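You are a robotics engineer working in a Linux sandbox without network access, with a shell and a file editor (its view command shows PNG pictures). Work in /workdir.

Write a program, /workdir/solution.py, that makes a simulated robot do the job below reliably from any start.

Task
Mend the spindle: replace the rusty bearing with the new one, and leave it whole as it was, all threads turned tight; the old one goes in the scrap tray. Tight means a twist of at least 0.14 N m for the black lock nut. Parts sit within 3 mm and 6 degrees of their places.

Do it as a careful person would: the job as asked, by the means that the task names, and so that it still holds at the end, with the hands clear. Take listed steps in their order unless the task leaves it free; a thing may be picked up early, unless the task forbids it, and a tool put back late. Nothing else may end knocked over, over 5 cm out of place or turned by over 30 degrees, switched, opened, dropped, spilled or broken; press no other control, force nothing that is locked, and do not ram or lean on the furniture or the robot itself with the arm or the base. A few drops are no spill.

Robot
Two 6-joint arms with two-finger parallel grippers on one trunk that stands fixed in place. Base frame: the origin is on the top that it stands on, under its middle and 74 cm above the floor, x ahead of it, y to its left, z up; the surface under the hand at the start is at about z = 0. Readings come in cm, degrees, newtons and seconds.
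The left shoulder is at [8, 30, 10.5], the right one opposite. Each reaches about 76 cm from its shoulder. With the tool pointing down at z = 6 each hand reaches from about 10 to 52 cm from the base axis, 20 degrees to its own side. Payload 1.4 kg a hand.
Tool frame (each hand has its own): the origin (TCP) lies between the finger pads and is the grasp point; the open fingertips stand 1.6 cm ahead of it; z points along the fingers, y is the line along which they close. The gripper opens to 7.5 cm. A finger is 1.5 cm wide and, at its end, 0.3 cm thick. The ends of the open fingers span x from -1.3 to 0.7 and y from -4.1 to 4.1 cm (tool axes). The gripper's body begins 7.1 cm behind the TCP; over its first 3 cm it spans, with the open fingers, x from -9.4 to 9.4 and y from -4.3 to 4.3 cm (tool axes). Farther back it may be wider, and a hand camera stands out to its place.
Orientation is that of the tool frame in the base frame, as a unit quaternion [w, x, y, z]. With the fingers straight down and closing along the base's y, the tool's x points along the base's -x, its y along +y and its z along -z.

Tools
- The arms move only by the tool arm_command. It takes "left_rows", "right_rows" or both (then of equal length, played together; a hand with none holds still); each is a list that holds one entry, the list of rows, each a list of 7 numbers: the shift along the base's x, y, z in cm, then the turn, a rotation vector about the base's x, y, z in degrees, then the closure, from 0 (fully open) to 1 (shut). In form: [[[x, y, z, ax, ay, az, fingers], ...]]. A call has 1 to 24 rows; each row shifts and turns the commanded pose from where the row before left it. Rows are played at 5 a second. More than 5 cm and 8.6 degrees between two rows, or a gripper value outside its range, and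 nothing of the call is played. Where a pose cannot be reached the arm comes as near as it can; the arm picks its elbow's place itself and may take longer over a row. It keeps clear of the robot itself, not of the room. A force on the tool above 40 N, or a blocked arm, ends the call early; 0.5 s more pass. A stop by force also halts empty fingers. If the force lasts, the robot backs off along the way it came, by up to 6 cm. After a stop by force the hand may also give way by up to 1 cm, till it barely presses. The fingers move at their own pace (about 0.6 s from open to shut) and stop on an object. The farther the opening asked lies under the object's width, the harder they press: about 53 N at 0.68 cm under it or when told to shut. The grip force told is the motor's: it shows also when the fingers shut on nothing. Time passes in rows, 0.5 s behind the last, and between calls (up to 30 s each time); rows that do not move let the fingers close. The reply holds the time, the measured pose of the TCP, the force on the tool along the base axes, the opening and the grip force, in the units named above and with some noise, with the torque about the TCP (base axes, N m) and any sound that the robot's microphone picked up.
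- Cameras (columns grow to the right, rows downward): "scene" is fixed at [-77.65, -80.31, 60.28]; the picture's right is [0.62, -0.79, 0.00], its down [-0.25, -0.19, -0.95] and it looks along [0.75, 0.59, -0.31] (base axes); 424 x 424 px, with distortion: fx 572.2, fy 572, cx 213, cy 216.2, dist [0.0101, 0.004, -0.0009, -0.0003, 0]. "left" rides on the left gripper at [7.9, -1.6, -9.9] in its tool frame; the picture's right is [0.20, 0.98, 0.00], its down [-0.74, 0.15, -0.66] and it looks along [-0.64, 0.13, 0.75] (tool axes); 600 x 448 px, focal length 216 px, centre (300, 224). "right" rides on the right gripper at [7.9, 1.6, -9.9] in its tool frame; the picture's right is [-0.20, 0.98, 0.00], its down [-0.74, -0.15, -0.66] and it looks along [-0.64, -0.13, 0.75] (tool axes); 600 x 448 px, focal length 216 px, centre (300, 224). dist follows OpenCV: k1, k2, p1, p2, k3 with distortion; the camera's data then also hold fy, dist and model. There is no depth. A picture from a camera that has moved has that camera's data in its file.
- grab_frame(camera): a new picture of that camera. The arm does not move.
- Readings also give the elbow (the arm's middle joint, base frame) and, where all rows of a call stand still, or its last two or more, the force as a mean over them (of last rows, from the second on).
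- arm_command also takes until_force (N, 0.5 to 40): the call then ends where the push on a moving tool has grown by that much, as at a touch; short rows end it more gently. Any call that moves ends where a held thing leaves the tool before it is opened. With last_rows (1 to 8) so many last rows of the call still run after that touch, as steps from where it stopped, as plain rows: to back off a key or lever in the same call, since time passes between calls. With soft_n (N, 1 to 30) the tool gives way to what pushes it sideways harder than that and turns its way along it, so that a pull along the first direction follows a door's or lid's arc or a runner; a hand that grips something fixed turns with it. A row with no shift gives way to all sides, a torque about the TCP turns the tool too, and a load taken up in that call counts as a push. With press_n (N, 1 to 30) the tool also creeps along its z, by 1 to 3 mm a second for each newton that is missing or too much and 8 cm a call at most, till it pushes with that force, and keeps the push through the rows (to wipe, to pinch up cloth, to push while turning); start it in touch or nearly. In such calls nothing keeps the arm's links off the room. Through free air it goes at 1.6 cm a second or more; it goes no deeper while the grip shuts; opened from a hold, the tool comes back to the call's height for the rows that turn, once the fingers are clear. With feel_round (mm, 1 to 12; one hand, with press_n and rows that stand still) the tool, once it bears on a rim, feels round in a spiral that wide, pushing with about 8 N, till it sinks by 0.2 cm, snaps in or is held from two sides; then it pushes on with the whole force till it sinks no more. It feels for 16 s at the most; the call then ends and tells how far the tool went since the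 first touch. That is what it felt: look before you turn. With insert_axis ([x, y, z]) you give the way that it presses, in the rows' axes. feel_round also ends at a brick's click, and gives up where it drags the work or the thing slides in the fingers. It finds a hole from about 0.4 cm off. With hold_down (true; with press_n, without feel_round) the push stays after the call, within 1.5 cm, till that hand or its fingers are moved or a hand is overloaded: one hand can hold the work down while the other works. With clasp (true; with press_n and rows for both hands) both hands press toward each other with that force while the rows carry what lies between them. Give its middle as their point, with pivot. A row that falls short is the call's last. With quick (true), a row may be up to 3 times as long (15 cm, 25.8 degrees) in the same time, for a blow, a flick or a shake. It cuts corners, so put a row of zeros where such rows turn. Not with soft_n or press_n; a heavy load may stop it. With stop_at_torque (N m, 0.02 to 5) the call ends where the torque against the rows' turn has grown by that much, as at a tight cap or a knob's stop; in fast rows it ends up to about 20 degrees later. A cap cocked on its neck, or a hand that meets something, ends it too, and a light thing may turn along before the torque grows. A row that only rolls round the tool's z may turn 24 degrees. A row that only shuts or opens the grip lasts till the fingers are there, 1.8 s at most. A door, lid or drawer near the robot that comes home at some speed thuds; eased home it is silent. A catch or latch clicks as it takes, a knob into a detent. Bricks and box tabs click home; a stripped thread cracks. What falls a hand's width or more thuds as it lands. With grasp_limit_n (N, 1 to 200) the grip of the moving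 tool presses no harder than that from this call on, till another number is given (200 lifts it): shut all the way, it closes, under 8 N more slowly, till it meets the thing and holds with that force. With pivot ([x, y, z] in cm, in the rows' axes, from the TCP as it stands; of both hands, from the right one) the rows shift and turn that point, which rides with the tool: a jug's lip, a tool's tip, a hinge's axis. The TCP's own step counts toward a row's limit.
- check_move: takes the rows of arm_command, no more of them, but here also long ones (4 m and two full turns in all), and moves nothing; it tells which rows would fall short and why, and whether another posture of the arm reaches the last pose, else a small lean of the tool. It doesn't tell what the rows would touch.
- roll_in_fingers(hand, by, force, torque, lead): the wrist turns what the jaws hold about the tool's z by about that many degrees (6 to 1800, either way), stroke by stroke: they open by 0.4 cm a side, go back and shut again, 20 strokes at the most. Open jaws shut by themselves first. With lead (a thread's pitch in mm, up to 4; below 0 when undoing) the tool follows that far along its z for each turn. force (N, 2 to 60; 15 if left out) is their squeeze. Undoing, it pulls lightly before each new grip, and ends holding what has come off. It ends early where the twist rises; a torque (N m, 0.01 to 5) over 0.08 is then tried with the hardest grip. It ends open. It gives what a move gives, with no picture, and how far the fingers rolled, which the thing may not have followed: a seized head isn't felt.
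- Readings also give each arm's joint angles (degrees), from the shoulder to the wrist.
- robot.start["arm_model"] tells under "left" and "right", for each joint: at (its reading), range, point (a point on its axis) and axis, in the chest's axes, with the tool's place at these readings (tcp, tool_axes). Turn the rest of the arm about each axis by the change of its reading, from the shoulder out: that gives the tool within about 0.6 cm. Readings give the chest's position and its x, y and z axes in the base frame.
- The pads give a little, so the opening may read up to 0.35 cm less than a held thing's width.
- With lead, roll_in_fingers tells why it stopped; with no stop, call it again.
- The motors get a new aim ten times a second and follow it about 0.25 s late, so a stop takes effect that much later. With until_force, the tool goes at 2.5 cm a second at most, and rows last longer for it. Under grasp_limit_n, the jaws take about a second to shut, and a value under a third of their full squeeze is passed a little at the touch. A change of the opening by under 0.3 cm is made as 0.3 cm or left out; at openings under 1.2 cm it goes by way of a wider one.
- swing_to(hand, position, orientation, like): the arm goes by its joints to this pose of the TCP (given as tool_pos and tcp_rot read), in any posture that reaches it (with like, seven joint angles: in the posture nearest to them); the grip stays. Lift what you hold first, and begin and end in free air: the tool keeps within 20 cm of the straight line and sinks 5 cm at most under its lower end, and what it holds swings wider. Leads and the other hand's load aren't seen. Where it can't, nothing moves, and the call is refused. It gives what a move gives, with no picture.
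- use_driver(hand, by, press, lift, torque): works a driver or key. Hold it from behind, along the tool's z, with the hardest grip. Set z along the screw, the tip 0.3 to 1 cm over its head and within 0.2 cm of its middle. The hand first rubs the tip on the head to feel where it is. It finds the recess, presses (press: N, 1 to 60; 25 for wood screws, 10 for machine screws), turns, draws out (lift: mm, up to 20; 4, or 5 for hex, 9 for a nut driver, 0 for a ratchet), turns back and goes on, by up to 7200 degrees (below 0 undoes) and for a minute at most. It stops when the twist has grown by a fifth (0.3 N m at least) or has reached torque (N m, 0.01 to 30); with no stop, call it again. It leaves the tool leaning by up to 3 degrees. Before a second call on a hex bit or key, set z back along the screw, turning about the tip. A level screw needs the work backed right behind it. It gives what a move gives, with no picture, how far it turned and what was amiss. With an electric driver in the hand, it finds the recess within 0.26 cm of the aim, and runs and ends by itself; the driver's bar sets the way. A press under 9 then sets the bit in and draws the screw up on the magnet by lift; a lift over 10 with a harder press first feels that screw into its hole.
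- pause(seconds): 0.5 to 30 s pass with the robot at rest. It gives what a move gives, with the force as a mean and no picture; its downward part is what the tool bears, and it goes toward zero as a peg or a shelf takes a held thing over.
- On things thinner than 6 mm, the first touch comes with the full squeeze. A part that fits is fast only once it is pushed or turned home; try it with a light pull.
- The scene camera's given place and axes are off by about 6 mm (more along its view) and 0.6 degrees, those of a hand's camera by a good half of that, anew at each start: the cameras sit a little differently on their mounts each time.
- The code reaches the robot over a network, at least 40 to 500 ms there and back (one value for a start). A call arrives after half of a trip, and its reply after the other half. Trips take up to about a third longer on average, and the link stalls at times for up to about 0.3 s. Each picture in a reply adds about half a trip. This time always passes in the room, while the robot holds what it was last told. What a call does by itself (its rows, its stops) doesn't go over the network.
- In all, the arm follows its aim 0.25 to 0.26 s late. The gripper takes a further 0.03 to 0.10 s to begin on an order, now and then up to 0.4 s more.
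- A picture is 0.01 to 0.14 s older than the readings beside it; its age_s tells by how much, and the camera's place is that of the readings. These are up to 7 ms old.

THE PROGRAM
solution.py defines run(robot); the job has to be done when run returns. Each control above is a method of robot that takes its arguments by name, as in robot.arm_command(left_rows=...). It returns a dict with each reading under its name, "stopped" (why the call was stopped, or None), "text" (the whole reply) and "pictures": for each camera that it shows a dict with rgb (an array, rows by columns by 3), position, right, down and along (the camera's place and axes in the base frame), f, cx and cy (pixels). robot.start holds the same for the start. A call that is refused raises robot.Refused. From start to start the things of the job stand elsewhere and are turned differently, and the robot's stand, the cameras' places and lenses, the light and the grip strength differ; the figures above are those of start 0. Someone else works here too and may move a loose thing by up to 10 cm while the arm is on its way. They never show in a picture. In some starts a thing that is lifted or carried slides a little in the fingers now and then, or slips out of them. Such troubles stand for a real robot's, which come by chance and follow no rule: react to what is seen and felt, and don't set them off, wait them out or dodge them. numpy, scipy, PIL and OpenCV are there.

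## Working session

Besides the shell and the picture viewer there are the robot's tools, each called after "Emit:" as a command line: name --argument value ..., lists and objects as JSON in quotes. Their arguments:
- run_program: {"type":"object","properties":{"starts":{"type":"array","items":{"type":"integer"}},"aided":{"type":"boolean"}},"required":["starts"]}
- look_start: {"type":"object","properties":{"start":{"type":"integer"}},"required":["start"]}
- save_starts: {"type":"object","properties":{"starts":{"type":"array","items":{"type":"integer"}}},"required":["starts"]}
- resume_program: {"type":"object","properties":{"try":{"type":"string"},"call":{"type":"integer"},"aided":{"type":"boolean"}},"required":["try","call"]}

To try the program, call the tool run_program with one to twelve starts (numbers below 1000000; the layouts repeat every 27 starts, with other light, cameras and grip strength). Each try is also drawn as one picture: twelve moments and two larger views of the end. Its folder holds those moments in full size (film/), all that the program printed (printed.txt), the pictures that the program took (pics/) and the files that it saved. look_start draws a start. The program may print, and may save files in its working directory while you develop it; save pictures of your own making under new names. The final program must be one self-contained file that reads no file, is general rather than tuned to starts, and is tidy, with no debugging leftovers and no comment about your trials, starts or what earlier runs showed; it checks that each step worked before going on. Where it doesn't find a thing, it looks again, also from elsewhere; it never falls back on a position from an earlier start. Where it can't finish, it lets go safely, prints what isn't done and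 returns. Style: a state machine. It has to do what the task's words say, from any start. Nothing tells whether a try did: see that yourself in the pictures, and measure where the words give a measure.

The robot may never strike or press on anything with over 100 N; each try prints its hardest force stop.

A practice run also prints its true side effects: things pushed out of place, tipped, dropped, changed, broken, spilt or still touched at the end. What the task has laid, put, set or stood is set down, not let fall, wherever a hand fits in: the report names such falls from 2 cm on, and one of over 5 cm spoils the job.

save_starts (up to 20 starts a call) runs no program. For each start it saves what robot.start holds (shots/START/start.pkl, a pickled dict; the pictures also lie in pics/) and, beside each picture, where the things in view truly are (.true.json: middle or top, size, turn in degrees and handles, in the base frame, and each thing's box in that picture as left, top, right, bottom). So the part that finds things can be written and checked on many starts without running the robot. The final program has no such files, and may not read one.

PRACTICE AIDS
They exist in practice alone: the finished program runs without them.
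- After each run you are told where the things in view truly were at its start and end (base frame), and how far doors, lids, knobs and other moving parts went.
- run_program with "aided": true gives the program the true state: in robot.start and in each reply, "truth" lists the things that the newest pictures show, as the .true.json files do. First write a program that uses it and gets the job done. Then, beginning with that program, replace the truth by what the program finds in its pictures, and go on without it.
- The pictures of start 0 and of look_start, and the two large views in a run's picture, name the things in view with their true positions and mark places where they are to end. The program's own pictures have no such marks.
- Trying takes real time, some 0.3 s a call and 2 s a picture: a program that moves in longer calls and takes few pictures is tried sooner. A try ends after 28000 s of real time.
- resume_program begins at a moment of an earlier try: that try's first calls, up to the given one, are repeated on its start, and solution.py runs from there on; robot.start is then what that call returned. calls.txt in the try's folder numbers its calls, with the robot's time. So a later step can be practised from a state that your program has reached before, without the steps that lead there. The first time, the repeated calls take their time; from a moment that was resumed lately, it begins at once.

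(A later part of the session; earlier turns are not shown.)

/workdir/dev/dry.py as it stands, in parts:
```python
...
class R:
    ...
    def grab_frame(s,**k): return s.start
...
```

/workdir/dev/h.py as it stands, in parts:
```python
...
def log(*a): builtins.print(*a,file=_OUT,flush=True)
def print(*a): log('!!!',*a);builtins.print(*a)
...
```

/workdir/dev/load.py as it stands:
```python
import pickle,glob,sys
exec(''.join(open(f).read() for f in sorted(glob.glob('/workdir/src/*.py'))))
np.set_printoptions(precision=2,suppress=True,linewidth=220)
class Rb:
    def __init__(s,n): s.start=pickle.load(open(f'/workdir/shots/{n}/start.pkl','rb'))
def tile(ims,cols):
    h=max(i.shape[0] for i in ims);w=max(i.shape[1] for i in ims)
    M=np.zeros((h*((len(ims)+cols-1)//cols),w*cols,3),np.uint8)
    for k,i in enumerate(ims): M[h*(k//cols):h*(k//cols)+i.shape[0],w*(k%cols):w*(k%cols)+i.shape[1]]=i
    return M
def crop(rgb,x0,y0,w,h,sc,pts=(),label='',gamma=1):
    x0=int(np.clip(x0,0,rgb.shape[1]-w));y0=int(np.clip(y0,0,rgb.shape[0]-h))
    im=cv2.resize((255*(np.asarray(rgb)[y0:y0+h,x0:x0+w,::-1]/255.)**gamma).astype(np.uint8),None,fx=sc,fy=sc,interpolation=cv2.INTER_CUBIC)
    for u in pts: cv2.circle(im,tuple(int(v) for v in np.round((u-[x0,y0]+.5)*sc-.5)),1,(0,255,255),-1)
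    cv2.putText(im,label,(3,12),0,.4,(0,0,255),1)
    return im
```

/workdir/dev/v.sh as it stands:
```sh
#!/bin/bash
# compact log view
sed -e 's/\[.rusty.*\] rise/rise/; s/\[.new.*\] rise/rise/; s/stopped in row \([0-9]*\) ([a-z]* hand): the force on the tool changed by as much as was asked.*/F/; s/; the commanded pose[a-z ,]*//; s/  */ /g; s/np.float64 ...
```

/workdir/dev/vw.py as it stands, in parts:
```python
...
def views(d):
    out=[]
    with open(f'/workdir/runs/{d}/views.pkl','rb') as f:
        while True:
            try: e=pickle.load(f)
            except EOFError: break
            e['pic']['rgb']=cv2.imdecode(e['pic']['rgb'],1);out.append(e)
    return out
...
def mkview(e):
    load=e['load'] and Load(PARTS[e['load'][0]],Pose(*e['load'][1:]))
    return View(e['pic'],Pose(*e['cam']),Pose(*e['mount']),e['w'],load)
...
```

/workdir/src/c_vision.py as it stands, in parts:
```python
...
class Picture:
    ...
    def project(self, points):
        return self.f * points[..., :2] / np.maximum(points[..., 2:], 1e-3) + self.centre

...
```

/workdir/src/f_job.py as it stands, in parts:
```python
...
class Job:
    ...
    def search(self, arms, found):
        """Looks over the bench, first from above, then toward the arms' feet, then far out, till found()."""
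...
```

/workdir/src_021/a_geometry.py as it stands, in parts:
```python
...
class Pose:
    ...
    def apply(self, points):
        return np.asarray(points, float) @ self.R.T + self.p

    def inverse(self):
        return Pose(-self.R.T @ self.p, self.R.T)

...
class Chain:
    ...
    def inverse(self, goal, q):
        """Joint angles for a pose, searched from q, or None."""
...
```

```bash
cd /workdir && dev/v.sh runs/026_start65/log.txt | grep -B14 -A22 "park: the left arm was stopped" | cut -c1-230; echo; for r in runs/02[016]_*; do echo -n "$(basename $r) "; dev/v.sh $r/log.txt | awk '/== put_on.*lock nut/{f=1} f&&/release/{a=$3" "$4" "$5" lag "$9} f&&/ shaft /{print a, "->", $5,$6,$7; exit}'; echo; done | grep -v '^$'
```

```text
 spindle 74 True sup 0.75/681 [0.03 0.13 0. 0.29 -0.06 -0.18] S [14.65 5.02 -0.87]
 shaft 74 lock nut [0. 0. 15.55] rate 0.67 
 slide 75 True 15 miss [0.01 0.18 -0.08] tcp-S [-0.16 0.67 18.95] lag [-0.02 -0.18 0.11] F [-1.2 -2.8 1.9] w 5.29/0
 spindle 76 True sup 0.75/687 [0. 0.04 -0.02 0.07 -0.17 -0.27] S [14.65 5.03 -0.88]
 settle 76 0 miss [-0.02 0.2 0.3]
 slide 77 True 12 miss [0.01 -0.01 -0.11] tcp-S [-0.16 0.48 17.23] lag [-0.07 -0.14 0.12] F [1.1 -3.7 2.] w 5.29/0
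 settle 77 0 miss [0.01 -0.01 -0.11]
 grip lock nut dw -0.13 [0.03 0. 1.24] pitch 25.1
 slide 79 True 16 miss [0.01 0.15 -0.35] load-S [0.01 0.17 16.74] lag [-0.04 -0.16 0.37] F [-1.6 0. -1.7] w 3.63/51
 held 80 True rate 0.64 sup 0.75/84 [0.28 0.04 0.02 0.75] p [-0.23 0.04 1.34] pitch 25.8 load-S [0.14 -0.07 16.76] lag [-0.04 -0.16 0.37] F [-1.6 0. -1.7] w 3.63/51 
== park call 80 t 220.9 left rise 0.00 load lock nut cpu 37
 plan (array([28., 18., 0.]), (0.0)) call 81
 STOP 82 stopped in row 6 (left hand): the held thing left the tool['heard: thud']
 slide 82 False None miss [-8.16 -4.88 9.56] load [19.65 12.89 17.56] lag [0. 0. 0.] F [-1.2 -1.8 1.2] w 2.69/0
!!! park: the left arm was stopped on its way
== recover call 82 t 224.4 left rise 0.00 load lock nut cpu 37
 spans lock nut 2.69
 slide 84 True 25 miss [-0. -0. 0.] tcp [19.11 13.45 19.27] lag [0.02 0.02 -0.] F [-0.5 -0.2 -0.7] w 3.50/0
== find_part call 84 t 227.6 left rise 0.00 load None cpu 37
 match 85 lock nut [16.32 -7.42 -0.04] from [16.89 -5.6 0.] rate 0.32 sup 0.43/97 
== take_off call 85 t 227.6 left rise 0.00 load None cpu 37
 spindle 87 True sup 0.75/650 [0.01 0.06 -0.06 0.19 -0.09 -0.19] S [14.65 5.04 -0.88]
 shaft 87 thrust collar [-0.08 0.08 13.75] rate 0.69 
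 slide 88 True 15 miss [0.01 0. -0.01] tcp-S [-0.16 0.5 16.83] lag [0.03 -0.17 0.06] F [0.2 -3.9 2.8] w 4.09/0
 spindle 89 True sup 0.75/662 [0.01 0.05 -0.05 0.1 0.03 -0.11] S [14.64 5.04 -0.87]
 settle 89 0 miss [-0. 0.05 0.32]
 slide 90 True 12 miss [0.03 -0.14 0.06] tcp-S [-0.14 0.35 15.6] lag [0.01 -0.06 0.03] F [-0.1 -3.9 3.1] w 4.09/0
 settle 90 0 miss [0.03 -0.14 0.06]
 grip thrust collar dw -0.16 [0.34 0. 1.54] pitch 25.5
 slide 92 True 16 miss [0.04 -0. -0.14] load-S [0.03 0. 16.95] lag [0. 0.01 0.19] F [-1.3 2.1 -3.7] w 3.04/51
 held 93 True rate 0.67 sup 0.79/75 [0.1 0. 0.02 0.69] p [0.24 0. 1.57] pitch 26.2 load-S [0.07 -0.09 16.97] lag [0. 0.01 0.19] F [-1.3 2.1 -3.7] w 3.04/51 
== park call 93 t 240.1 left rise 0.00 load thrust collar cpu 38
 plan (array([28., 18., 0.]), (0.0)) call 94
 held 96 True rate 0.81 sup 0.78/74 [-0.01 0.01 0.06 -2.06] p [0.23 0.01 1.5] pitch 24.1 load [28.01 18.24 7.83] lag [0.1 -0.04 -0.15] F [1. -1.2 1.5] w 3.04/51 
 slide 97 True 15 miss [-0.09 0.15 -0.11] load [27.9 18.15 1.39] lag [0.01 -0.07 -0.27] F [-0.6 -0.5 1.7] w 3.04/51
 settle 97 0 miss [-0.09 0.15 0.19]
 slide 98 True 9 miss [0.22 -0.14 0.37] load [28.23 17.86 -0.13] lag [-0.2 0.13 -0.64] F [0.6 -0.7 5.4] w 3.04/51

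020_start1004 [0.02 -0.16 15.45] lag -0.13] -> [0. 0. 15.45]
020_start1019 
020_start30 [0.16 -0.34 15.3] lag -0.91] -> [0. 0. 15.5]
020_start32 [0.16 -0.19 15.4] lag -0.08] -> [0. 0. 15.4]
020_start33 [-0.02 -0.29 15.41] lag -0.26] -> [0. -0.08 15.4]
020_start35 [-0. -0.3 15.38] lag -0.2] -> [0. 0. 15.5]
020_start37 [0.1 -0.31 15.4] lag -0.2] -> [0. 0. 15.45]
020_start39 [0.08 -0.39 15.57] lag -0.2] -> [0. 0. 15.5]
020_start41 [0.18 -0.27 15.39] lag -0.05] -> [0. 0. 15.5]
020_start42 [0.17 -0.21 15.37] lag -0.14] -> [0. 0. 15.5]
020_start43 [0.16 -0.23 15.42] lag -0.35] -> [0. 0. 15.5]
020_start45 [0.08 -0.28 15.41] lag -0.39] -> [0. 0. 15.4]
021_start1002 [0.06 -0.31 15.4] lag -0.33] -> [0. 0. 15.5]
021_start1003 [0.21 -0.19 15.32] lag -0.07] -> [0. 0. 15.5]
021_start1016 [0.01 -0.2 15.43] lag -0.04] -> [0. -0.08 15.4]
021_start1019 [0.09 -0.15 15.46] lag -0.06] -> [0. 0. 15.45]
021_start1036 [0.14 -0.3 15.39] lag -0.31] -> [0. 0. 15.5]
021_start39 [0.13 -0.33 15.37] lag -0.3] -> [0. 0. 15.5]
021_start46 [-0.04 -0.19 15.46] lag 0.05] -> [0. 0. 15.45]
021_start49 [0.13 -0.28 15.39] lag -0.12] -> [0. 0. 15.5]
021_start51 [0.14 -0.22 15.4] lag -0.25] -> [0. 0. 15.5]
021_start52 [0.09 -0.31 15.42] lag -0.19] -> [0. 0. 15.55]
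021_start55 [0.08 -0.27 15.45] lag -0.31] -> [0. -0.08 15.4]
021_start56 [-0.03 -0.22 15.56] lag -0.18] -> [0. 0. 15.5]
026_start61 [0.21 -0.29 15.36] lag -0.16] -> [0. 0. 15.5]
026_start63 [-0.03 -0.26 15.39] lag -0.14] -> [0. -0.08 15.45]
026_start65 [0.05 -0.25 15.15] lag 0.06] -> [0. 0. 14.5]
026_start67 [0.12 -0.32 15.36] lag -0.16] -> [0. 0. 15.5]
026_start68 [0.15 -0.27 15.36] lag -0.19] -> [0. 0. 15.5]
026_start70 [0.08 -0.19 15.42] lag -0.3] -> [0. 0. 15.5]
026_start75 [0.13 -0.23 15.42] lag -0.37] -> [0. 0. 15.5]
026_start77 [0.08 -0.23 15.37] lag -0.12] -> [0. 0. 15.5]
026_start79 [0.11 -0.32 15.36] lag 0.24] -> [0. 0. 15.5]
026_start80 [0.1 -0.27 15.34] lag -0.19] -> [0. 0. 15.5]
026_start81 [0.08 -0.23 15.39] lag -0.17] -> [0. 0. 15.5]
026_start83 
```

```bash
cd /workdir && cat > solution.py <<'EOF'
def run(robot):
    for cam in ("left","scene"):
        r=robot.grab_frame(camera=cam)
        for t in r.get("truth") or []:
            if "nut" in t["name"] or "collar" in t["name"]: print(cam,t)
EOF
dev/v.sh runs/026_start65/log.txt | grep -n -A3 -E "== (pick|find_part).*" | tail -28 | cut -c1-200; cat dev/vw.py
```

```text
307:== pick call 322 t 645.8 left rise 0.00 load None cpu 56
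308- plan (25, (0.0)) call 323
309- match 325 toothed pulley [30.42 25.56 -0.12] from [30.49 25.4 -0.08] rate 0.94 sup 0.89/112 
310- match 327 toothed pulley [30.5 25.5 -0.11] from [30.42 25.56 -0.12] rate 0.89 sup 0.85/112 
--
330:== pick call 352 t 691.4 left rise 0.00 load None cpu 58
331- plan (25, (0.0)) call 353
332- match 355 thrust collar [28.13 18.19 -0.18] from [28.15 17.93 -0.13] rate 0.88 sup 0.92/89 
333- match 357 thrust collar [28.11 18.09 -0.15] from [28.13 18.19 -0.18] rate 0.87 sup 0.80/88 
--
351:== pick call 377 t 728.2 left rise 0.00 load None cpu 60
352- plan (25, (-0.0)) call 379
353- match 381 lock nut None from [16.32 -7.42 -0.04] rate 0.08 sup 0.76/642 
354-!!! pick: the lock nut is not where it was
--
357:== find_part call 383 t 740.8 right rise 0.00 load None cpu 60
358- spindle 387 True sup 0.59/603 [0.02 0. -0.03 -0.15 -0.07 -0.04] S [14.67 5.08 -0.83]
359- shaft 387 lock nut None rate 0.26 
360- match 387 lock nut [4.18 15.12 -0.02] from [4.33 14.97 0.] rate 0.81 sup 0.68/97 
361:== pick call 387 t 746.1 right rise 0.00 load None cpu 61
362- plan (0, (20.0)) call 408
363- match 410 lock nut [4.16 15.04 0.07] from [4.18 15.12 -0.02] rate 0.84 sup 0.77/95 
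364- match 412 lock nut [4.1 14.96 0.06] from [4.16 15.04 0.07] rate 0.75 sup 0.76/95 
--
380:== pick call 428 t 794.6 left rise 0.00 load None cpu 63
381- plan (25, (0.0)) call 429
382- match 431 lock nut [28.46 21.72 -0.24] from [28.32 21.74 -0.2] rate 0.79 sup 0.72/96 
383- match 433 lock nut [28.45 21.46 -0.25] from [28.46 21.72 -0.24] rate 0.80 sup 0.71/96 
exec(open('/workdir/dev/load.py').read())
def views(d):
    out=[]
    with open(f'/workdir/runs/{d}/views.pkl','rb') as f:
        while True:
            try: e=pickle.load(f)
            except EOFError: break
            e['pic']['rgb']=cv2.imdecode(e['pic']['rgb'],1);out.append(e)
    return out
PARTS={p.name:p for p in MENDED+[RUSTY]}
def mkview(e):
    load=e['load'] and Load(PARTS[e['load'][0]],Pose(*e['load'][1:]))
    return View(e['pic'],Pose(*e['cam']),Pose(*e['mount']),e['w'],load)
if __name__=='__main__' and len(sys.argv)>2:
    vs=views(sys.argv[1]);ns=[int(a) for a in sys.argv[2:]]
    cv2.imwrite('/tmp/v.png',tile([crop(e['pic']['rgb'],0,0,600,448,1,label='%d %s %s'%(e['n'],e['hand'],e['state'])) for e in vs if e['n'] in ns],2 if len(ns)<5 else 3))
```

Emit:
resume_program --try "026_start65" --call 452 --aided true

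```text
start 65: the program ran to its end; ended at 829 s after 2 calls; force stops 0; side effects: none; picture: runs/027_start65/film.png
truly, at the start (base frame, cm): new bearing middle [21.2, 34.8, 0.7], turned -89.0 degrees; steel spacer sleeve middle [14.0, 5.0, 9.3], turned -90.0 degrees; red bearing middle [14.0, 5.0, 10.6], turned -90.0 degrees; black flinger ring middle [14.0, 5.0, 11.7], turned -90.0 degrees; toothed pulley middle [14.0, 5.0, 12.9], turned -90.0 degrees; brass thrust collar middle [14.0, 5.0, 14.1], turned -90.0 degrees; black lock nut middle [14.0, 5.0, 15.2], turned -90.0 degrees; rusty bearing middle [14.0, 5.0, 7.9], turned -90.0 degrees; scrap top [21.0, -25.0, 0.4], turned -90.0 degrees; scrap tray middle [21.0, -25.0, 1.5], turned -90.0 degrees; yellow-marked valve body middle [34.5, -43.0, 2.5], turned -90.0 degrees; oil can middle [47.0, 50.0, 9.3], turned -90.0 degrees; leaflet middle [46.7, -3.8, 13.3], turned -97.0 degrees
truly, at the end (base frame, cm): new bearing middle [14.0, 5.0, 7.9], turned 148.0 degrees; steel spacer sleeve middle [14.0, 5.0, 9.3], turned -89.0 degrees; red bearing middle [14.0, 5.0, 10.6], turned -89.0 degrees; black flinger ring middle [14.0, 5.0, 11.7], turned -89.0 degrees; toothed pulley middle [14.0, 5.0, 12.9], turned -89.0 degrees; brass thrust collar middle [14.0, 5.0, 14.1], turned -86.0 degrees; black lock nut middle [14.0, 5.0, 15.1], turned -118.0 degrees; rusty bearing middle [20.9, -25.4, 1.1], turned -171.0 degrees; scrap top [21.0, -25.0, 0.4], turned -90.0 degrees; scrap tray middle [21.0, -25.0, 1.5], turned -90.0 degrees; yellow-marked valve body middle [34.5, -43.0, 2.5], turned -90.0 degrees; leaflet middle [46.7, -3.8, 13.3], turned -97.0 degrees
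left {'name': 'brass thrust collar', 'centre': [14.0, 5.0, 14.1], 'size': [3.2, 3.2, 0.8], 'yaw': -86.0, 'tilt': 0, 'foot_top_z': [13.7, 14.5]}
left {'name': 'black lock nut', 'centre': [14.0, 5.0, 15.1], 'size': [3.8, 3.8, 1.2], 'yaw': -118.0, 'tilt': 180, 'foot_top_z': [14.5, 15.7]}
scene {'name': 'brass thrust collar', 'centre': [14.0, 5.0, 14.1], 'size': [3.2, 3.2, 0.8], 'yaw': -86.0, 'tilt': 0, 'foot_top_z': [13.7, 14.5]}
scene {'name': 'black lock nut', 'centre': [14.0, 5.0, 15.1], 'size': [3.8, 3.8, 1.2], 'yaw': -118.0, 'tilt': 180, 'foot_top_z': [14.5, 15.7]}
```

```bash
cd /workdir && cat > dev/q13.py <<'EOF'
import sys;sys.argv=sys.argv[:1]
exec(open('/workdir/dev/vw.py').read())
ims=[]
for run in ('026_start65','026_start67'):
    vs=views(run)
    L=[e for e in vs if e['state'] in('pick','put_on') and len(e['stack'])==6][-6:]
    L=[L[1],L[2],L[4],L[5]] if len(L)==6 else L
    for e in L:
        v=mkview(e)
        c=v.project(v.mount.inverse().apply([0,0,2.2]))
        ims.append(crop(e['pic']['rgb'],c[0]-50,c[1]-55,100,100,4,label='%s %d'%(run,e['n']),gamma=.55))
cv2.imwrite('/tmp/v.png',tile(ims,4))
EOF
python3 dev/q13.py
```

```text
(no output)
```

View /tmp/v.png

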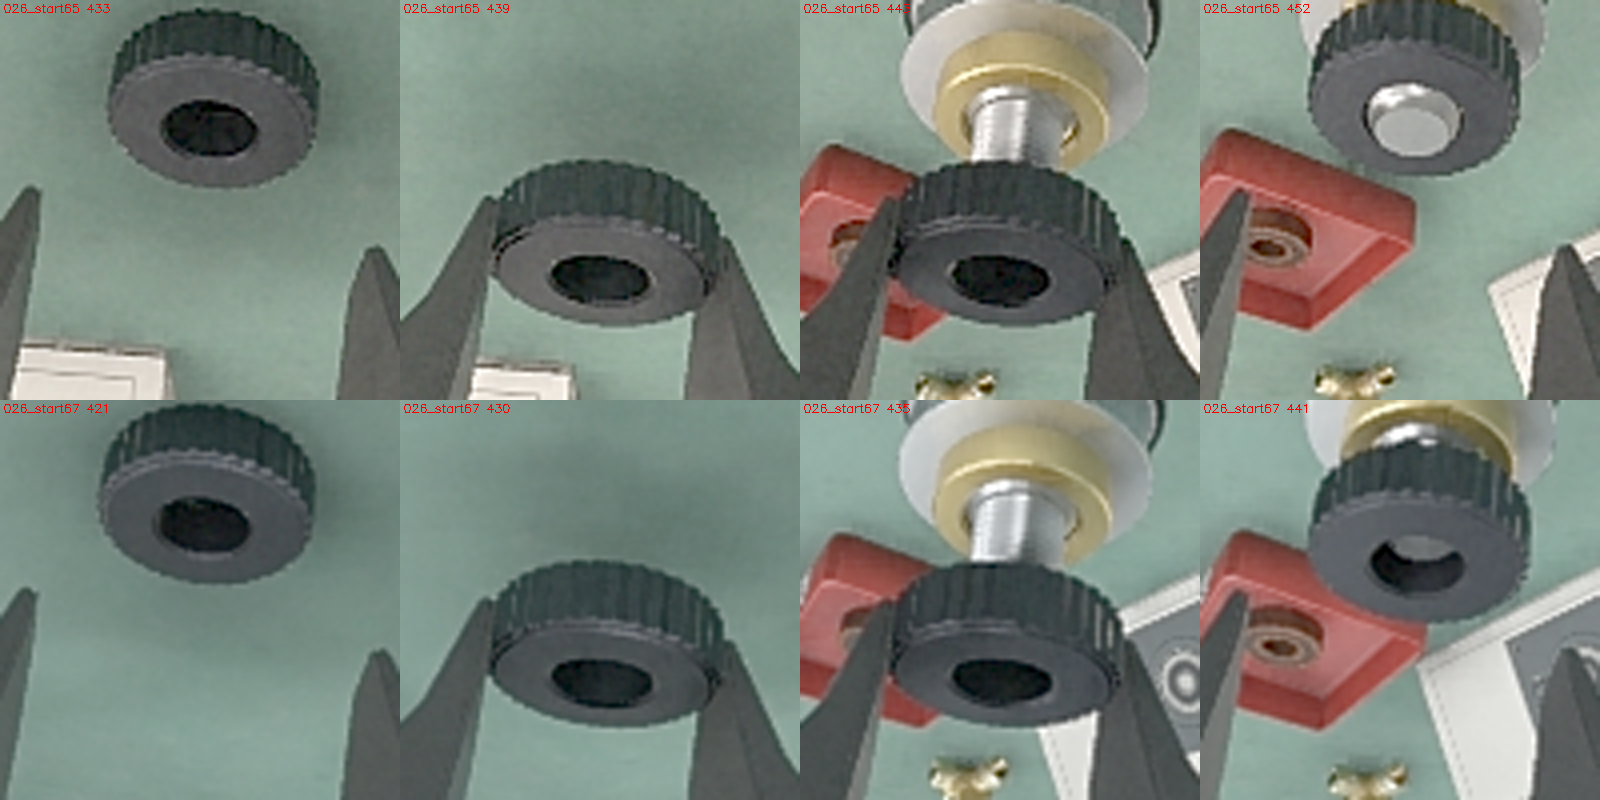

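```bash
cd /workdir && for r in runs/01[5-9]_* runs/02[016]_*; do [ -f $r/log.txt ] && grep -q "left the tool" $r/log.txt && { echo "## $r"; dev/v.sh $r/log.txt | grep -A9 "left the tool" | grep -E "STOP|slide.*False|match|shaft|== find|spans" | cut -c1-170; }; done
cat > solution.py <<'EOF'
def run(robot):
    seen={}
    for cam in ("left","right","scene"):
        r=robot.grab_frame(camera=cam)
        for t in r.get("truth") or []:
            if t.get("tilt"): seen[t["name"]]=(t["centre"],t["tilt"])
    print(seen)
EOF
```

```text
## runs/015_start0
 STOP 154 stopped in row 10 (left hand): the held thing left the tool['heard: thud']
 slide 154 False None miss [-11.04 -13.2 9.33] load [19.35 13.06 17.34] lag [0. 0. 0.] F [-1.8 -1.6 0.] w 3.12/0
== find_part call 156 t 328.5 left rise 0.00 load None cpu 11
 match 157 red bearing [15.93 10.83 -0.21] from [16.27 10.7 0.] rate 0.90 sup 0.79/164 true [15.3 11.1 0.] tilt 0
 shaft 159 spacer sleeve [0. 0. 8.6] rate 0.69 true [14. -5. 8.6] tilt 0
 STOP 164 stopped in row 9 (left hand): the held thing left the tool[]
 slide 164 False 14 miss [0.02 0.06 -1.68] load-S [0.03 0.05 15.42] lag [0. 0. 0.] F [0.5 -0.4 0.3] w 1.92/0
== find_part call 166 t 348.1 left rise 0.00 load None cpu 11
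 shaft 169 spacer sleeve [0. 0.08 8.7] rate 0.69 true [14. -5. 8.6] tilt 0
## runs/016_start1
 STOP 201 stopped in row 5 (left hand): the held thing left the tool[]
 slide 201 False 14 miss [-0.04 0.07 -3.95] load-S [-0.04 0.07 13.15] lag [0. 0. 0.] F [0.1 0.9 0.6] w 3.12/0
== find_part call 203 t 400.7 left rise 0.00 load None cpu 9
 shaft 206 red bearing [0. 0. 9.9] rate 0.79 true [14. -5. 10.] tilt 0
## runs/016_start27
 STOP 222 stopped in row 5 (left hand): the held thing left the tool[]
 slide 222 False None miss [0.36 -0.16 0.02] load [25. 20.64 2.98] lag [0. 0. 0.] F [0.8 0.9 -2.4] w 3.61/0
== find_part call 224 t 435.6 left [] rise 0.00 load None cpu 11
 match 226 new bearing [24.74 21.3 -0.] from [24.55 21.38 0.] rate 0.84 sup 0.87/191 true [24.3 21.4 0.] tilt 0
 match 231 new bearing [24.74 21.33 -0.04] from [24.74 21.3 -0.] rate 0.83 sup 0.86/191 true [24.3 21.4 0.] tilt 0
## runs/017_start17
 STOP 434 stopped in row 6 (left hand): the held thing left the tool[]
 slide 434 False None miss [-0.16 -0.05 -0.26] load [30.27 29.91 2.12] lag [0. 0. 0.] F [-1.1 -0.8 0.2] w 2.68/0
 spans lock nut 2.68
 spans lock nut 2.68
== find_part call 436 t 707.0 left rise 0.00 load None cpu 24
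 match 438 lock nut [29.65 30.03 -0.39] from [29.03 29.99 0.] rate 0.76 sup 0.70/96 true [29.9 29.3 0.] tilt 0
## runs/017_start26
 STOP 127 stopped in row 7 (left hand): the held thing left the tool['heard: thud']
 slide 127 False None miss [-18.88 -2.64 9.58] load [10.42 8.7 17.59] lag [0. 0. 0.] F [-0.6 -0.3 -0.1] w 3.50/0
 spans toothed pulley 3.5
== find_part call 129 t 279.1 left rise 0.00 load None cpu 9
 match 130 toothed pulley [12.66 4.64 0.14] from [12.99 4.94 0.] rate 0.94 sup 0.96/113 true [13.1 4.7 0.] tilt 0
## runs/020_start30
 STOP 106 stopped in row 11 (left hand): the held thing left the tool['heard: thud']
 slide 106 False None miss [-2.78 -11.42 9.51] load [27.23 24.79 17.51] lag [0. 0. 0.] F [0.6 -1. 0.3] w 2.14/0
 spans thrust collar 2.14
== find_part call 108 t 224.1 left rise 0.00 load None cpu 8
 match 109 thrust collar [29.49 21.55 -0.17] from [28.91 21.7 0.] rate 0.92 sup 0.89/88 
## runs/021_start1003
 STOP 234 stopped in row 5 (left hand): the held thing left the tool[]
 slide 234 False None miss [0.14 -0.18 -0.1] load [23.33 3.76 2.91] lag [0. 0. 0.] F [0. 1. -3.4] w 3.62/0
 spans new bearing 3.62
 spans new bearing 3.62
== find_part call 236 t 548.1 left [] rise 0.00 load None cpu 39
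 match 238 new bearing [23.37 4.37 -0.03] from [23. 4.22 0.] rate 0.83 sup 0.63/190 
 STOP 283 stopped in row 5 (left hand): the held thing left the tool[]
 slide 283 False None miss [12.45 51.85 -2.99] load [27.25 42.43 14.21] lag [0. 0. 0.] F [-0.7 0.1 0.5] w 1.86/0
 spans spacer sleeve 1.86
== find_part call 285 t 633.9 left rise 0.00 load None cpu 42
 match 286 spacer sleeve [25.9 46.74 -0.05] from [25.61 46.56 0.] rate 0.86 sup 0.76/90 
## runs/026_start63
 STOP 286 stopped in row 19 (left hand): the held thing left the tool['heard: thud']
 slide 286 False None miss [9.98 23.22 -0.] load [24.56 18.56 17.19] lag [0. 0. 0.] F [0.6 0.5 -0.6] w 1.88/0
 spans spacer sleeve 1.88
== find_part call 288 t 646.9 left rise 0.00 load None cpu 49
 match 289 spacer sleeve [24.8 21.89 -0.19] from [24.47 22.15 0.] rate 0.89 sup 0.88/89 
## runs/026_start65
 STOP 82 stopped in row 6 (left hand): the held thing left the tool['heard: thud']
 slide 82 False None miss [-8.16 -4.88 9.56] load [19.65 12.89 17.56] lag [0. 0. 0.] F [-1.2 -1.8 1.2] w 2.69/0
 spans lock nut 2.69
== find_part call 84 t 227.6 left rise 0.00 load None cpu 37
 match 85 lock nut [16.32 -7.42 -0.04] from [16.89 -5.6 0.] rate 0.32 sup 0.43/97 
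## runs/026_start67
 STOP 227 stopped in row 5 (left hand): the held thing left the tool[]
 slide 227 False None miss [3.48 12.59 -2.82] load [17.68 17.93 14.38] lag [0. 0. 0.] F [-0.6 -0.9 0.1] w 3.60/0
 spans new bearing 3.6
== find_part call 229 t 484.2 left [] rise 0.00 load None cpu 48
 match 230 new bearing [16.99 18.11 -0.11] from [16.88 18.11 0.] rate 0.86 sup 0.84/191 
```

Emit:
resume_program --try "020_start30" --call 109 --aided true

```text
start 30: the program ran to its end; ended at 225 s after 3 calls; force stops 0; side effects: none; picture: runs/028_start30/film.png
truly, at the start (base frame, cm): new bearing middle [4.9, 14.9, 0.7], turned -21.0 degrees; steel spacer sleeve middle [14.0, 5.0, 9.3], turned -90.0 degrees; red bearing middle [14.0, 5.0, 10.6], turned -90.0 degrees; black flinger ring middle [14.0, 5.0, 11.7], turned -90.0 degrees; toothed pulley middle [14.0, 5.0, 12.9], turned -90.0 degrees; brass thrust collar middle [14.0, 5.0, 14.1], turned -90.0 degrees; black lock nut middle [14.0, 5.0, 15.2], turned -90.0 degrees; rusty bearing middle [14.0, 5.0, 7.9], turned -90.0 degrees; scrap top [21.0, -25.0, 0.4], turned -90.0 degrees; scrap tray middle [21.0, -25.0, 1.5], turned -90.0 degrees; yellow-marked valve body middle [34.5, -43.0, 2.5], turned -90.0 degrees; oil can middle [47.0, 50.0, 9.3], turned -90.0 degrees; leaflet middle [40.8, -3.0, 13.3], turned -82.0 degrees
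truly, at the end (base frame, cm): new bearing middle [4.9, 14.9, 0.7], turned -21.0 degrees; steel spacer sleeve middle [14.0, 5.0, 9.3], turned -90.0 degrees; red bearing middle [14.0, 5.0, 10.6], turned -90.0 degrees; black flinger ring middle [14.0, 5.0, 11.7], turned -90.0 degrees; toothed pulley middle [14.0, 5.0, 12.9], turned -90.0 degrees; brass thrust collar middle [29.5, 21.1, 0.4], turned -38.0 degrees; black lock nut middle [30.1, 28.5, 0.6], turned -130.0 degrees; rusty bearing middle [14.0, 5.0, 7.9], turned -90.0 degrees; scrap top [21.0, -25.0, 0.4], turned -90.0 degrees; scrap tray middle [21.0, -25.0, 1.5], turned -90.0 degrees; yellow-marked valve body middle [34.5, -43.0, 2.5], turned -90.0 degrees; leaflet middle [40.8, -3.0, 13.3], turned -82.0 degrees; oil can middle [47.0, 50.0, 9.3], turned -90.0 degrees
{}
```

Emit:
resume_program --try "026_start63" --call 289 --aided true

```text
start 63: the program ran to its end; ended at 649 s after 3 calls; force stops 0; side effects: none; picture: runs/029_start63/film.png
truly, at the start (base frame, cm): new bearing middle [10.5, 15.0, 0.7], turned -56.0 degrees; steel spacer sleeve middle [14.0, -5.0, 9.3], turned -90.0 degrees; red bearing middle [14.0, -5.0, 10.6], turned -90.0 degrees; black flinger ring middle [14.0, -5.0, 11.7], turned -90.0 degrees; toothed pulley middle [14.0, -5.0, 12.9], turned -90.0 degrees; brass thrust collar middle [14.0, -5.0, 14.1], turned -90.0 degrees; black lock nut middle [14.0, -5.0, 15.2], turned -90.0 degrees; rusty bearing middle [14.0, -5.0, 7.9], turned -90.0 degrees; scrap top [21.0, -35.0, 0.4], turned -90.0 degrees; oil can middle [47.0, 40.0, 9.3], turned -90.0 degrees; scrap tray middle [21.0, -35.0, 1.5], turned -90.0 degrees; yellow-marked valve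 body middle [34.5, -53.0, 2.5], turned -90.0 degrees; leaflet middle [41.5, 3.0, 13.3], turned -94.0 degrees
truly, at the end (base frame, cm): new bearing middle [14.0, -5.0, 7.9], turned -95.0 degrees; steel spacer sleeve middle [25.3, 21.6, 0.7], turned -36.0 degrees; red bearing middle [26.3, 16.6, 0.6], turned -47.0 degrees; black flinger ring middle [23.0, 48.2, 0.5], turned 34.0 degrees; toothed pulley middle [28.9, 42.3, 0.8], turned 15.0 degrees; brass thrust collar middle [31.6, 34.7, 0.4], turned -3.0 degrees; black lock nut middle [21.4, 10.8, 0.6], turned -173.0 degrees; rusty bearing middle [20.6, -35.0, 1.1], turned 144.0 degrees; scrap top [21.0, -35.0, 0.4], turned -90.0 degrees; scrap tray middle [21.0, -35.0, 1.5], turned -90.0 degrees; leaflet middle [41.5, 3.0, 13.3], turned -94.0 degrees; yellow-marked valve body middle [34.5, -53.0, 2.5], turned -90.0 degrees; oil can middle [47.0, 40.0, 9.3], turned -90.0 degrees
{}
```

```bash
cd /workdir && cat > dev/q13.py <<'EOF'
import sys;sys.argv=sys.argv[:1]
exec(open('/workdir/dev/vw.py').read())
ims=[]
vs=views('026_start75')
for k in range(7):
    L=[e for e in vs if e['state']=='pick' and len(e['stack'])==k and not(k==0 and e['load'] and 'rust' in e['load'][0])]
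    e=L[-2];v=mkview(e)
    c=v.project(v.mount.inverse().apply([0,0,2.2]))
    ims.append(crop(e['pic']['rgb'],c[0]-50,c[1]-80,100,100,4,label='%d'%(e['n']),gamma=.6))
cv2.imwrite('/tmp/v.png',tile(ims,4))
EOF
python3 dev/q13.py
```

```text
(no output)
```

View /tmp/v.png

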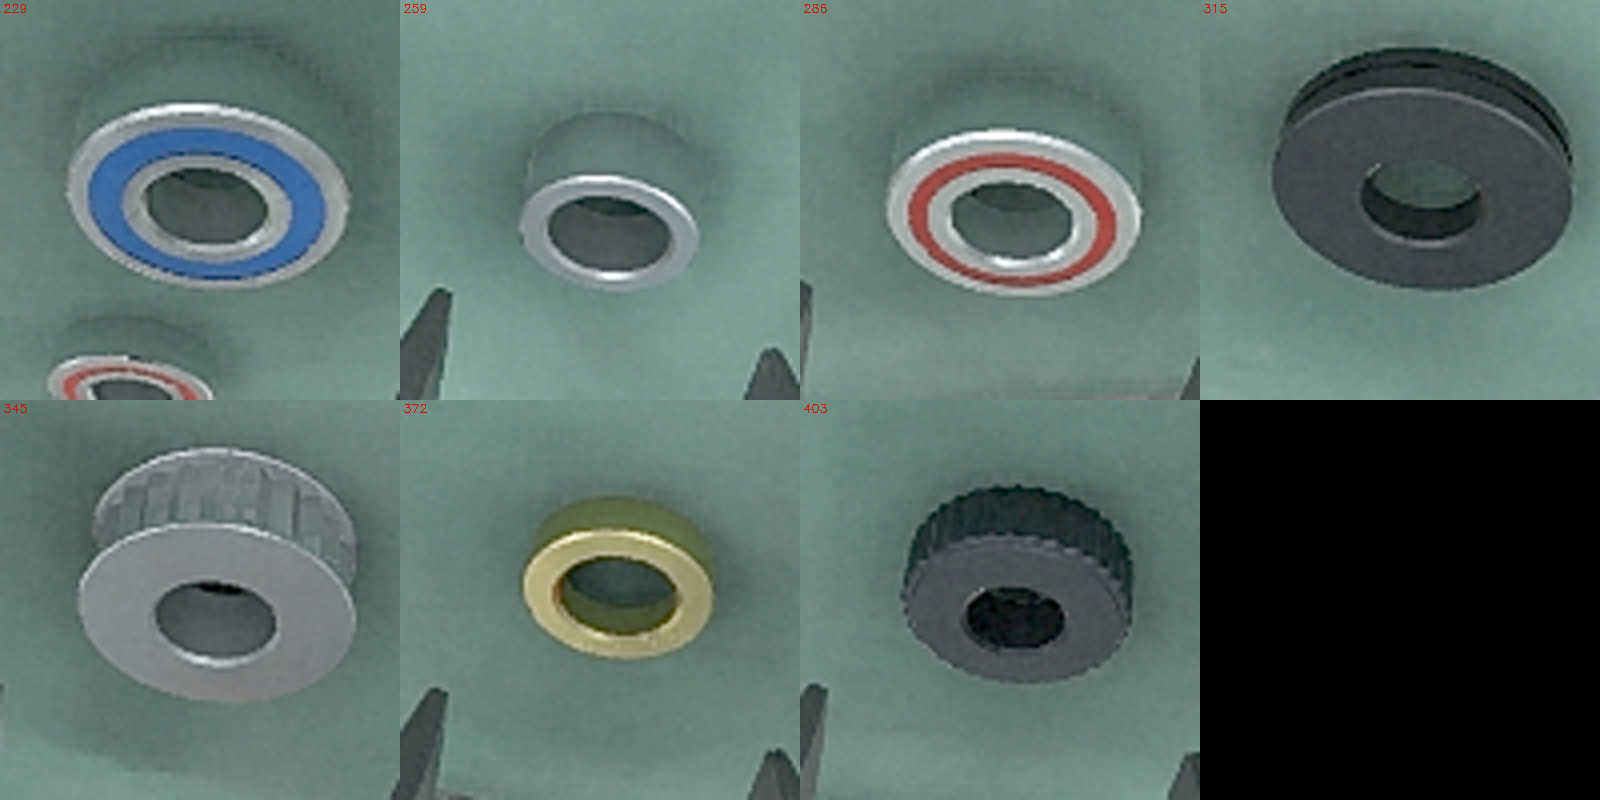

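```bash
cd /workdir && python3 - <<'EOF'
import re,glob,numpy as np,collections
S=[];N=collections.defaultdict(list)
for f in sorted(glob.glob('runs/02[016]_*/log.txt')):
    for l in open(f):
        m=re.search(r'match (\d+) (.*?) \[(.*?)\] from \[(.*?)\] rate (\S+) sup (\S+)/(\d+)',l)
        if m:
            fr=[float(x) for x in m[4].split()];p=[float(x) for x in m[3].split()]
            if fr[2]==0: S.append((float(m[5]),float(m[6]),int(m[7]),m[2],f.split('/')[1],m[1],p))
            else: N[m[2]].append((float(m[5]),float(m[6])))
for s in sorted(S)[:22]: print(s)
print(len(S))
for k,v in N.items(): v=np.array(v);print(k,len(v),np.sort(v[:,0])[:4],np.sort(v[:,1])[:4])
EOF
for n in 68 79; do dev/v.sh runs/026_start$n/log.txt | grep -B22 -A16 "does not go down" | cut -c1-200; echo; done; dev/v.sh runs/026_start61/log.txt | grep -B9 -A6 "missed the nut" | cut -c1-200
```

```text
(0.32, 0.43, 97, 'lock nut', '026_start65', '85', [16.32, -7.42, -0.04])
(0.35, 0.41, 90, 'spacer sleeve', '026_start83', '299', [14.1, -11.45, -0.16])
(0.72, 0.68, 90, 'spacer sleeve', '026_start68', '263', [27.67, 6.58, -0.03])
(0.75, 0.51, 193, 'new bearing', '021_start56', '35', [5.41, 14.53, -0.15])
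(0.75, 0.78, 86, 'spacer sleeve', '020_start41', '287', [33.71, 47.37, -0.28])
(0.76, 0.65, 96, 'lock nut', '026_start79', '95', [27.53, 41.36, -0.11])
(0.78, 0.58, 192, 'new bearing', '020_start35', '233', [25.23, -1.46, -0.23])
(0.78, 0.67, 192, 'new bearing', '020_start33', '255', [24.31, 25.72, 0.11])
(0.78, 0.73, 193, 'new bearing', '026_start83', '35', [5.53, 14.74, -0.11])
(0.78, 0.76, 193, 'new bearing', '020_start30', '33', [5.52, 14.51, -0.1])
(0.79, 0.63, 115, 'flinger ring', '020_start32', '145', [25.7, 45.25, -0.01])
(0.79, 0.71, 191, 'new bearing', '026_start79', '288', [29.9, 33.88, 0.03])
(0.8, 0.58, 178, 'red bearing', '021_start56', '364', [25.51, 53.36, -0.36])
(0.8, 0.65, 192, 'new bearing', '020_start37', '18', [29.85, 1.23, -0.22])
(0.8, 0.67, 193, 'new bearing', '021_start1002', '35', [5.63, 14.43, -0.22])
(0.8, 0.68, 97, 'lock nut', '020_start32', '409', [26.46, 11.45, -0.21])
(0.8, 0.81, 191, 'new bearing', '026_start77', '225', [22.52, 16.91, 0.01])
(0.81, 0.68, 97, 'lock nut', '026_start65', '387', [4.18, 15.12, -0.02])
(0.81, 0.72, 117, 'flinger ring', '021_start1019', '396', [32.93, 45.22, -0.62])
(0.81, 0.93, 90, 'spacer sleeve', '021_start49', '284', [23.17, 65.64, -0.0])
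(0.82, 0.64, 177, 'red bearing', '021_start1019', '195', [36.74, 26.08, -0.21])
(0.82, 0.81, 191, 'new bearing', '026_start70', '221', [22.45, 23.2, 0.07])
68
lock nut 105 [0.69 0.71 0.73 0.74] [0.49 0.51 0.53 0.54]
thrust collar 103 [0.76 0.79 0.79 0.8 ] [0.52 0.58 0.6  0.62]
toothed pulley 99 [0.85 0.85 0.85 0.86] [0.6  0.64 0.65 0.65]
flinger ring 103 [0.75 0.76 0.77 0.77] [0.61 0.64 0.66 0.66]
red bearing 102 [0.79 0.8  0.8  0.8 ] [0.55 0.56 0.58 0.58]
spacer sleeve 108 [0.66 0.68 0.68 0.69] [0.48 0.51 0.51 0.54]
rusty bearing 34 [0.79 0.8  0.81 0.81] [0.66 0.73 0.76 0.76]
new bearing 110 [0.77 0.77 0.77 0.77] [0.57 0.59 0.61 0.62]
== pick call 258 t 504.6 left rise 0.00 load None cpu 50
 plan (25, (0.0)) call 259
 match 261 spacer sleeve [27.69 6.67 0.] from [27.65 6.59 0.02] rate 0.77 sup 0.76/90 
 match 263 spacer sleeve [27.67 6.58 -0.03] from [27.69 6.67 0.] rate 0.72 sup 0.68/90 
 settle 264 1 miss [-0.03 -0.1 -0.18]
 slide 265 True 12 miss [0.1 -0.09 -0.22] tcp [27.42 6.87 1.69] lag [-0.22 0.26 -0.41] F [0.1 -0.3 2.1] w 4.80/0
 settle 267 2 miss [0.04 -0. -0.06]
 grip spacer sleeve dw -0.19 [0.14 -0. 1.39] pitch 25.1
 held 270 True rate 0.72 sup 0.74/69 [0.18 -0.01 0.02 -0.76] p [-0.03 -0.01 1.45] pitch 24.3 load [27.86 6.53 2.85] lag [0.22 -0.05 0.73] F [-0.1 0.1 -2.8] w 2.81/47 
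== put_on call 270 t 520.5 left rise 0.00 load spacer sleeve cpu 50
 spindle 272 True sup 0.75/478 [0. -0. 0. 0.08 -0.15 -0.04] S [15.81 -5.2 -0.29]
 held 272 True rate 0.62 sup 0.64/70 [0.06 -0. -0.05 -0.14] p [-0.06 -0.01 1.51] pitch 24.2 load-S [-0.34 0.22 16.43] lag [0.08 -0.16 -0.08] F [-1.6 4.7 -3.1] w 2.81/47 
 settle 277 5 miss [0.13 -0.02 0.2]
 spindle 278 True sup 0.74/467 [-0.05 -0.04 -0.03 0.04 0.08 0.07] S [15.81 -5.2 -0.29]
 held 278 True rate 0.60 sup 0.70/70 [-0.04 -0.01 0.03 -0.3] p [-0.04 -0.02 1.47] pitch 23.9 load-S [0.08 -0.02 16.85] lag [-0.3 0.73 -0.03] F [1.7 -5.5 2.4] w 2.81/47 
 settle 283 5 miss [0.1 -0.37 0.12]
 slide 284 True None miss [0.07 -0.4 0.85] load-S [0.08 -0.48 16.1] lag [-0.11 0.34 -0.65] F [0.2 -1.6 3.5] w 2.81/47
 feel 0.25 load-S [0.3 -0.57 16.12] lag [0.15 0.15 -0.4] F [-0.4 1.3 -1.] w 2.81/48
 slide 286 True None miss [0.18 -0.53 1.13] load-S [0.2 -0.6 16.08] lag [-0.15 0.38 -1.84] F [0.9 -1.7 8.3] w 2.81/48
 feel 0.33 load-S [0.05 -0.7 16.1] lag [0.05 0.17 -0.41] F [-1.1 4.3 -2.7] w 2.81/47
 slide 288 True None miss [0.13 -0.62 1.12] load-S [0.15 -0.71 16.05] lag [0.18 0.55 -1.83] F [-0.1 -2.5 10.] w 2.81/47
 feel 0.41 load-S [0.33 -0.68 16.15] lag [0.19 0.28 -0.48] F [-1.3 3.5 -3.9] w 2.81/48
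!!! put_on: the spacer sleeve does not go down the shaft
== recover call 289 t 559.1 left rise 0.00 load spacer sleeve cpu 51
 slide 290 True 16 miss [0.1 -0.07 -0.15] load-S [0.09 -0.08 16.95] lag [-0.13 0.21 -0.2] F [-0.9 2.8 -2.4] w 2.81/47
 slide 291 True 25 miss [0.02 -0.11 0.03] load-S [0.11 -0.19 17.31] lag [-0.14 0.26 -0.22] F [-1.8 4.5 -3.6] w 2.81/47
== put_on call 291 t 562.2 left rise 0.00 load spacer sleeve cpu 51
 spindle 293 True sup 0.70/471 [0.02 -0.01 -0. 0.05 -0.05 0.02] S [15.81 -5.2 -0.29]
 held 293 True rate 0.61 sup 0.71/69 [-0.02 -0. 0.01 0.8] p [-0.02 -0.02 1.46] pitch 24.7 load-S [0.09 -0.38 17.15] lag [-0.11 0.36 0.13] F [2.5 -3.7 2.3] w 2.81/47 
 settle 297 4 miss [0.03 -0.04 0.02]
 spindle 298 True sup 0.73/467 [0.02 -0.02 -0.02 0.04 -0.11 0.05] S [15.81 -5.2 -0.29]
 held 298 True rate 0.59 sup 0.68/69 [0.01 0. 0. -0.14] p [-0.03 -0.02 1.46] pitch 24.5 load-S [0.08 -0.06 16.66] lag [-0.19 0.44 0.39] F [0.9 -1.7 -1.4] w 2.81/47 
 settle 303 5 miss [0.05 0.01 -0.]
 slide 304 True None miss [-0.01 -0.15 -0.05] load-S [-0.01 -0.16 15.05] lag [-0.08 0.12 0.12] F [0.6 0.3 -0.8] w 2.81/47
 slide 305 True None miss [-0.14 -0.04 0.56] load-S [-0.13 -0.06 14.42] lag [0.15 0.03 -0.51] F [1. -2.3 4.2] w 2.81/47
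 slide 306 True None miss [-0.07 0.02 0.04] load-S [-0.07 -0. 13.26] lag [0.13 -0.02 -0.77] F [-1.3 -1. 1.4] w 2.81/47
 slide 307 True None miss [-0.06 0. -0.19] load-S [-0.06 0. 11.87] lag [0.31 -0.03 -0.64] F [-1.5 -0.2 0.9] w 2.81/47
 slide 308 True None miss [-0.08 -0.01 -0.18] load-S [-0.08 -0. 10.49] lag [0.41 0.05 -0.65] F [-1.1 0.4 1.9] w 2.81/47
 slide 309 True None miss [-0.07 -0.01 0.16] load-S [-0.07 -0.01 9.45] lag [0.46 0.1 -0.1] F [-1.5 -2.7 1.7] w 2.81/48

 grip new bearing dw -0.16 [0.47 0. 1.41] pitch 25.9
 held 234 True rate 0.78 sup 0.67/178 [0.06 0.03 -0. 0.25] p [0.42 0.03 1.44] pitch 26.1 load [17.42 23.3 2.34] lag [-0. -0.05 0.95] F [0.5 -0.3 -1.6] w 4.54/46 
== put_on call 234 t 467.5 left [] rise 0.00 load new bearing cpu 48
 spindle 236 True sup 0.74/463 [0.05 0.01 -0.02 0.13 -0.18 0.03] S [14.85 4.67 -2.05]
 held 236 True rate 0.73 sup 0.68/178 [-0.05 0. 0.04 0.76] p [0.45 0.03 1.38] pitch 26.9 load-S [0.06 0.27 16.35] lag [-0.2 -0.19 0.13] F [-0.9 0.8 -2.9] w 4.54/47 
 settle 241 5 miss [0.1 -0.09 0.12]
 spindle 242 True sup 0.72/447 [0.02 0. 0. 0.06 -0.03 -0.01] S [14.85 4.67 -2.05]
 held 242 True rate 0.74 sup 0.71/178 [-0.03 -0.01 0.01 0.25] p [0.47 0.03 1.36] pitch 27.1 load-S [0.11 -0.07 16.78] lag [-0.27 0.27 -0.07] F [0. 2.7 -4.7] w 4.54/46 
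 settle 247 5 miss [0.05 -0.1 -0.01]
 slide 248 True None miss [0.09 -0.37 1.11] load-S [0.11 -0.47 16.21] lag [-0.44 0.24 -1.11] F [1.7 -1.2 6.] w 4.54/46
 feel 0.25 load-S [0.38 -0.45 16.22] lag [-0.04 0.01 -0.31] F [-0.4 2.3 -2.4] w 4.54/46
 slide 250 True None miss [0.52 -0.84 0.88] load-S [0.57 -0.94 15.91] lag [-0.44 0.68 -1.53] F [-0.2 0.1 5.7] w 4.51/44
 feel 0.33 load-S [0.13 -0.34 15.52] lag [-0.04 -0.14 0.08] F [-2.6 2.8 -2.4] w 4.48/44
 slide 252 True None miss [0.09 -0.07 0.39] load-S [0.09 -0.1 14.71] lag [-0.12 0.04 -0.39] F [-0.1 -1.8 3.8] w 4.48/44
 slide 253 True None miss [0. -0.11 1.08] load-S [0.02 -0.19 14.6] lag [-0.04 0.16 -1.67] F [-0.4 1.8 9.] w 4.48/44
 feel 0.41 load-S [0.15 -0.15 14.59] lag [0.35 -0.2 -0.29] F [-2.2 3.4 -1.] w 4.48/43
 slide 255 True None miss [-0. -0.07 0.99] load-S [0.01 -0.12 14.39] lag [-0.14 -0.13 -1.65] F [-2.4 1.1 9.2] w 4.48/44
 feel 0.25 load-S [0.09 -0.14 14.21] lag [0.26 -0.26 -0.12] F [-4.3 4.5 -1.8] w 4.48/44
 slide 257 True None miss [0.02 -0.08 0.95] load-S [0.03 -0.13 13.97] lag [0.08 -0.02 -1.61] F [-1.2 2. 8.6] w 4.48/43
 feel 0.33 load-S [0.08 -0.12 13.99] lag [0.38 -0.24 -0.32] F [-3.4 4.4 -0.8] w 4.48/44
 slide 259 True None miss [0.04 -0.08 1.14] load-S [0.05 -0.14 13.93] lag [0.16 0.02 -1.8] F [-1.7 2.4 9.2] w 4.48/44
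 feel 0.41 load-S [0.08 -0.13 13.97] lag [0.41 -0.23 -0.33] F [-5.3 5.4 -0.2] w 4.48/44
!!! put_on: the new bearing does not go down the shaft
== recover call 260 t 530.4 left [] rise 0.00 load new bearing cpu 50
 slide 261 False 16 miss [0.05 -0.08 -2.99] load-S [0.01 -0.01 14.1] lag [0.2 -0.1 0.08] F [1.3 -3.6 4.2] w 4.48/43
 slide 263 True 16 miss [-0.17 0.41 -0.45] load-S [-0.21 0.51 16.64] lag [0.15 -0.24 0.86] F [0.8 0.1 -4.3] w 4.48/44
 slide 264 True 25 miss [-0.09 0.41 -0.58] load-S [-0.34 1.01 16.59] lag [0.15 -0.37 0.58] F [-0.1 1.9 -3.3] w 4.48/44
== put_on call 264 t 537.2 left [] rise 0.00 load new bearing cpu 50
 spindle 266 True sup 0.75/475 [0.01 -0.01 -0.03 0.11 -0.05 0.08] S [14.86 4.67 -2.06]
 held 266 True rate 0.73 sup 0.69/177 [0.06 0.02 -0.04 7.81] p [0.43 0.04 1.42] pitch 34.9 load-S [-0.16 0.23 16.92] lag [0.09 0. -0.] F [1.9 -3.2 1.5] w 4.48/43 
 settle 271 5 miss [0.08 -0.04 0.2]
 spindle 272 True sup 0.66/366 [0.01 0.04 0. 0.13 -0.09 -0.37] S [14.86 4.66 -2.06]
 held 272 True rate 0.72 sup 0.70/178 [-0.05 -0.01 0.02 0.19] p [0.47 0.03 1.38] pitch 35.1 load-S [-0. -0.01 16.86] lag [0.15 -0.03 -0.02] F [0.3 -2.5 0.4] w 4.48/43 
 settle 273 1 miss [0.01 0.03 0.08]
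== park call 273 t 546.5 left [] rise 0.00 load new bearing cpu 51
 plan (array([30., 34., 0.]), (0.0)) call 274
 held 276 True rate 0.73 sup 0.73/178 [0.02 -0. -0.02 0.6] p [0.46 0.03 1.41] pitch 35.7 load [29.55 34.12 8.02] lag [0.36 0.2 -0.1] F [3.2 -0.2 1.6] w 4.48/43 
 slide 277 True 15 miss [-0.44 -0.15 0.03] load [29.53 33.83 1.52] lag [0.31 0.2 -0.48] F [-0.7 -0.1 0.3] w 4.48/44
 settle 278 1 miss [-0.26 -0.14 -0.15]

 settle 507 1 miss [0.12 0.07 -0.05]
 STOP 508 stopped in row 16 (right hand): the torque grew by the amount asked[]
 stroke 177 False rise 0.08 tcp-S [-0.14 0. 15.63] lag [0. 0. 0.] F [-0.6 -2.1 0.] w 3.70/30 Tz -0.16
 release tcp-S [-0.14 0. 15.63] lag [0. 0. 0.] F [-0.6 -2.1 0.] w 3.70/30 lag6 0.0 Tz -0.16
 spindle 511 True sup 0.66/688 [-0. 0.02 0.02 -0. -0.15 -0.12] S [14.71 -9.73 2.63]
 shaft 511 lock nut [0. 0. 14.6] rate 0.71 
== tighten call 511 t 931.9 right rise 0.00 load None cpu 76
 settle 513 0 miss [-0.1 0.04 -0.18]
 spans lock nut 4.34
!!! tighten: the fingers missed the nut
== recover call 514 t 938.2 right rise 0.00 load None cpu 76
 slide 516 True 25 miss [-0.03 -0.08 0.18] tcp-S [-0.05 0.03 19.48] lag [0.01 0.01 0.42] F [1. 0.9 -2.5] w 5.14/0
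== screw call 516 t 942.5 right rise 0.00 load None cpu 76
 spindle 518 True sup 0.72/704 [-0.08 -0.03 0.03 -0.18 -0.01 0.22] S [14.71 -9.73 2.61]
 settle 520 2 miss [0.01 0.01 0.03]
 slide 521 True 15 miss [0.02 0.1 -0.03] tcp-S [0.02 0.1 15.77] lag [-0.01 0.04 -0.37] F [-0.5 0.6 1.9] w 5.74/0
```

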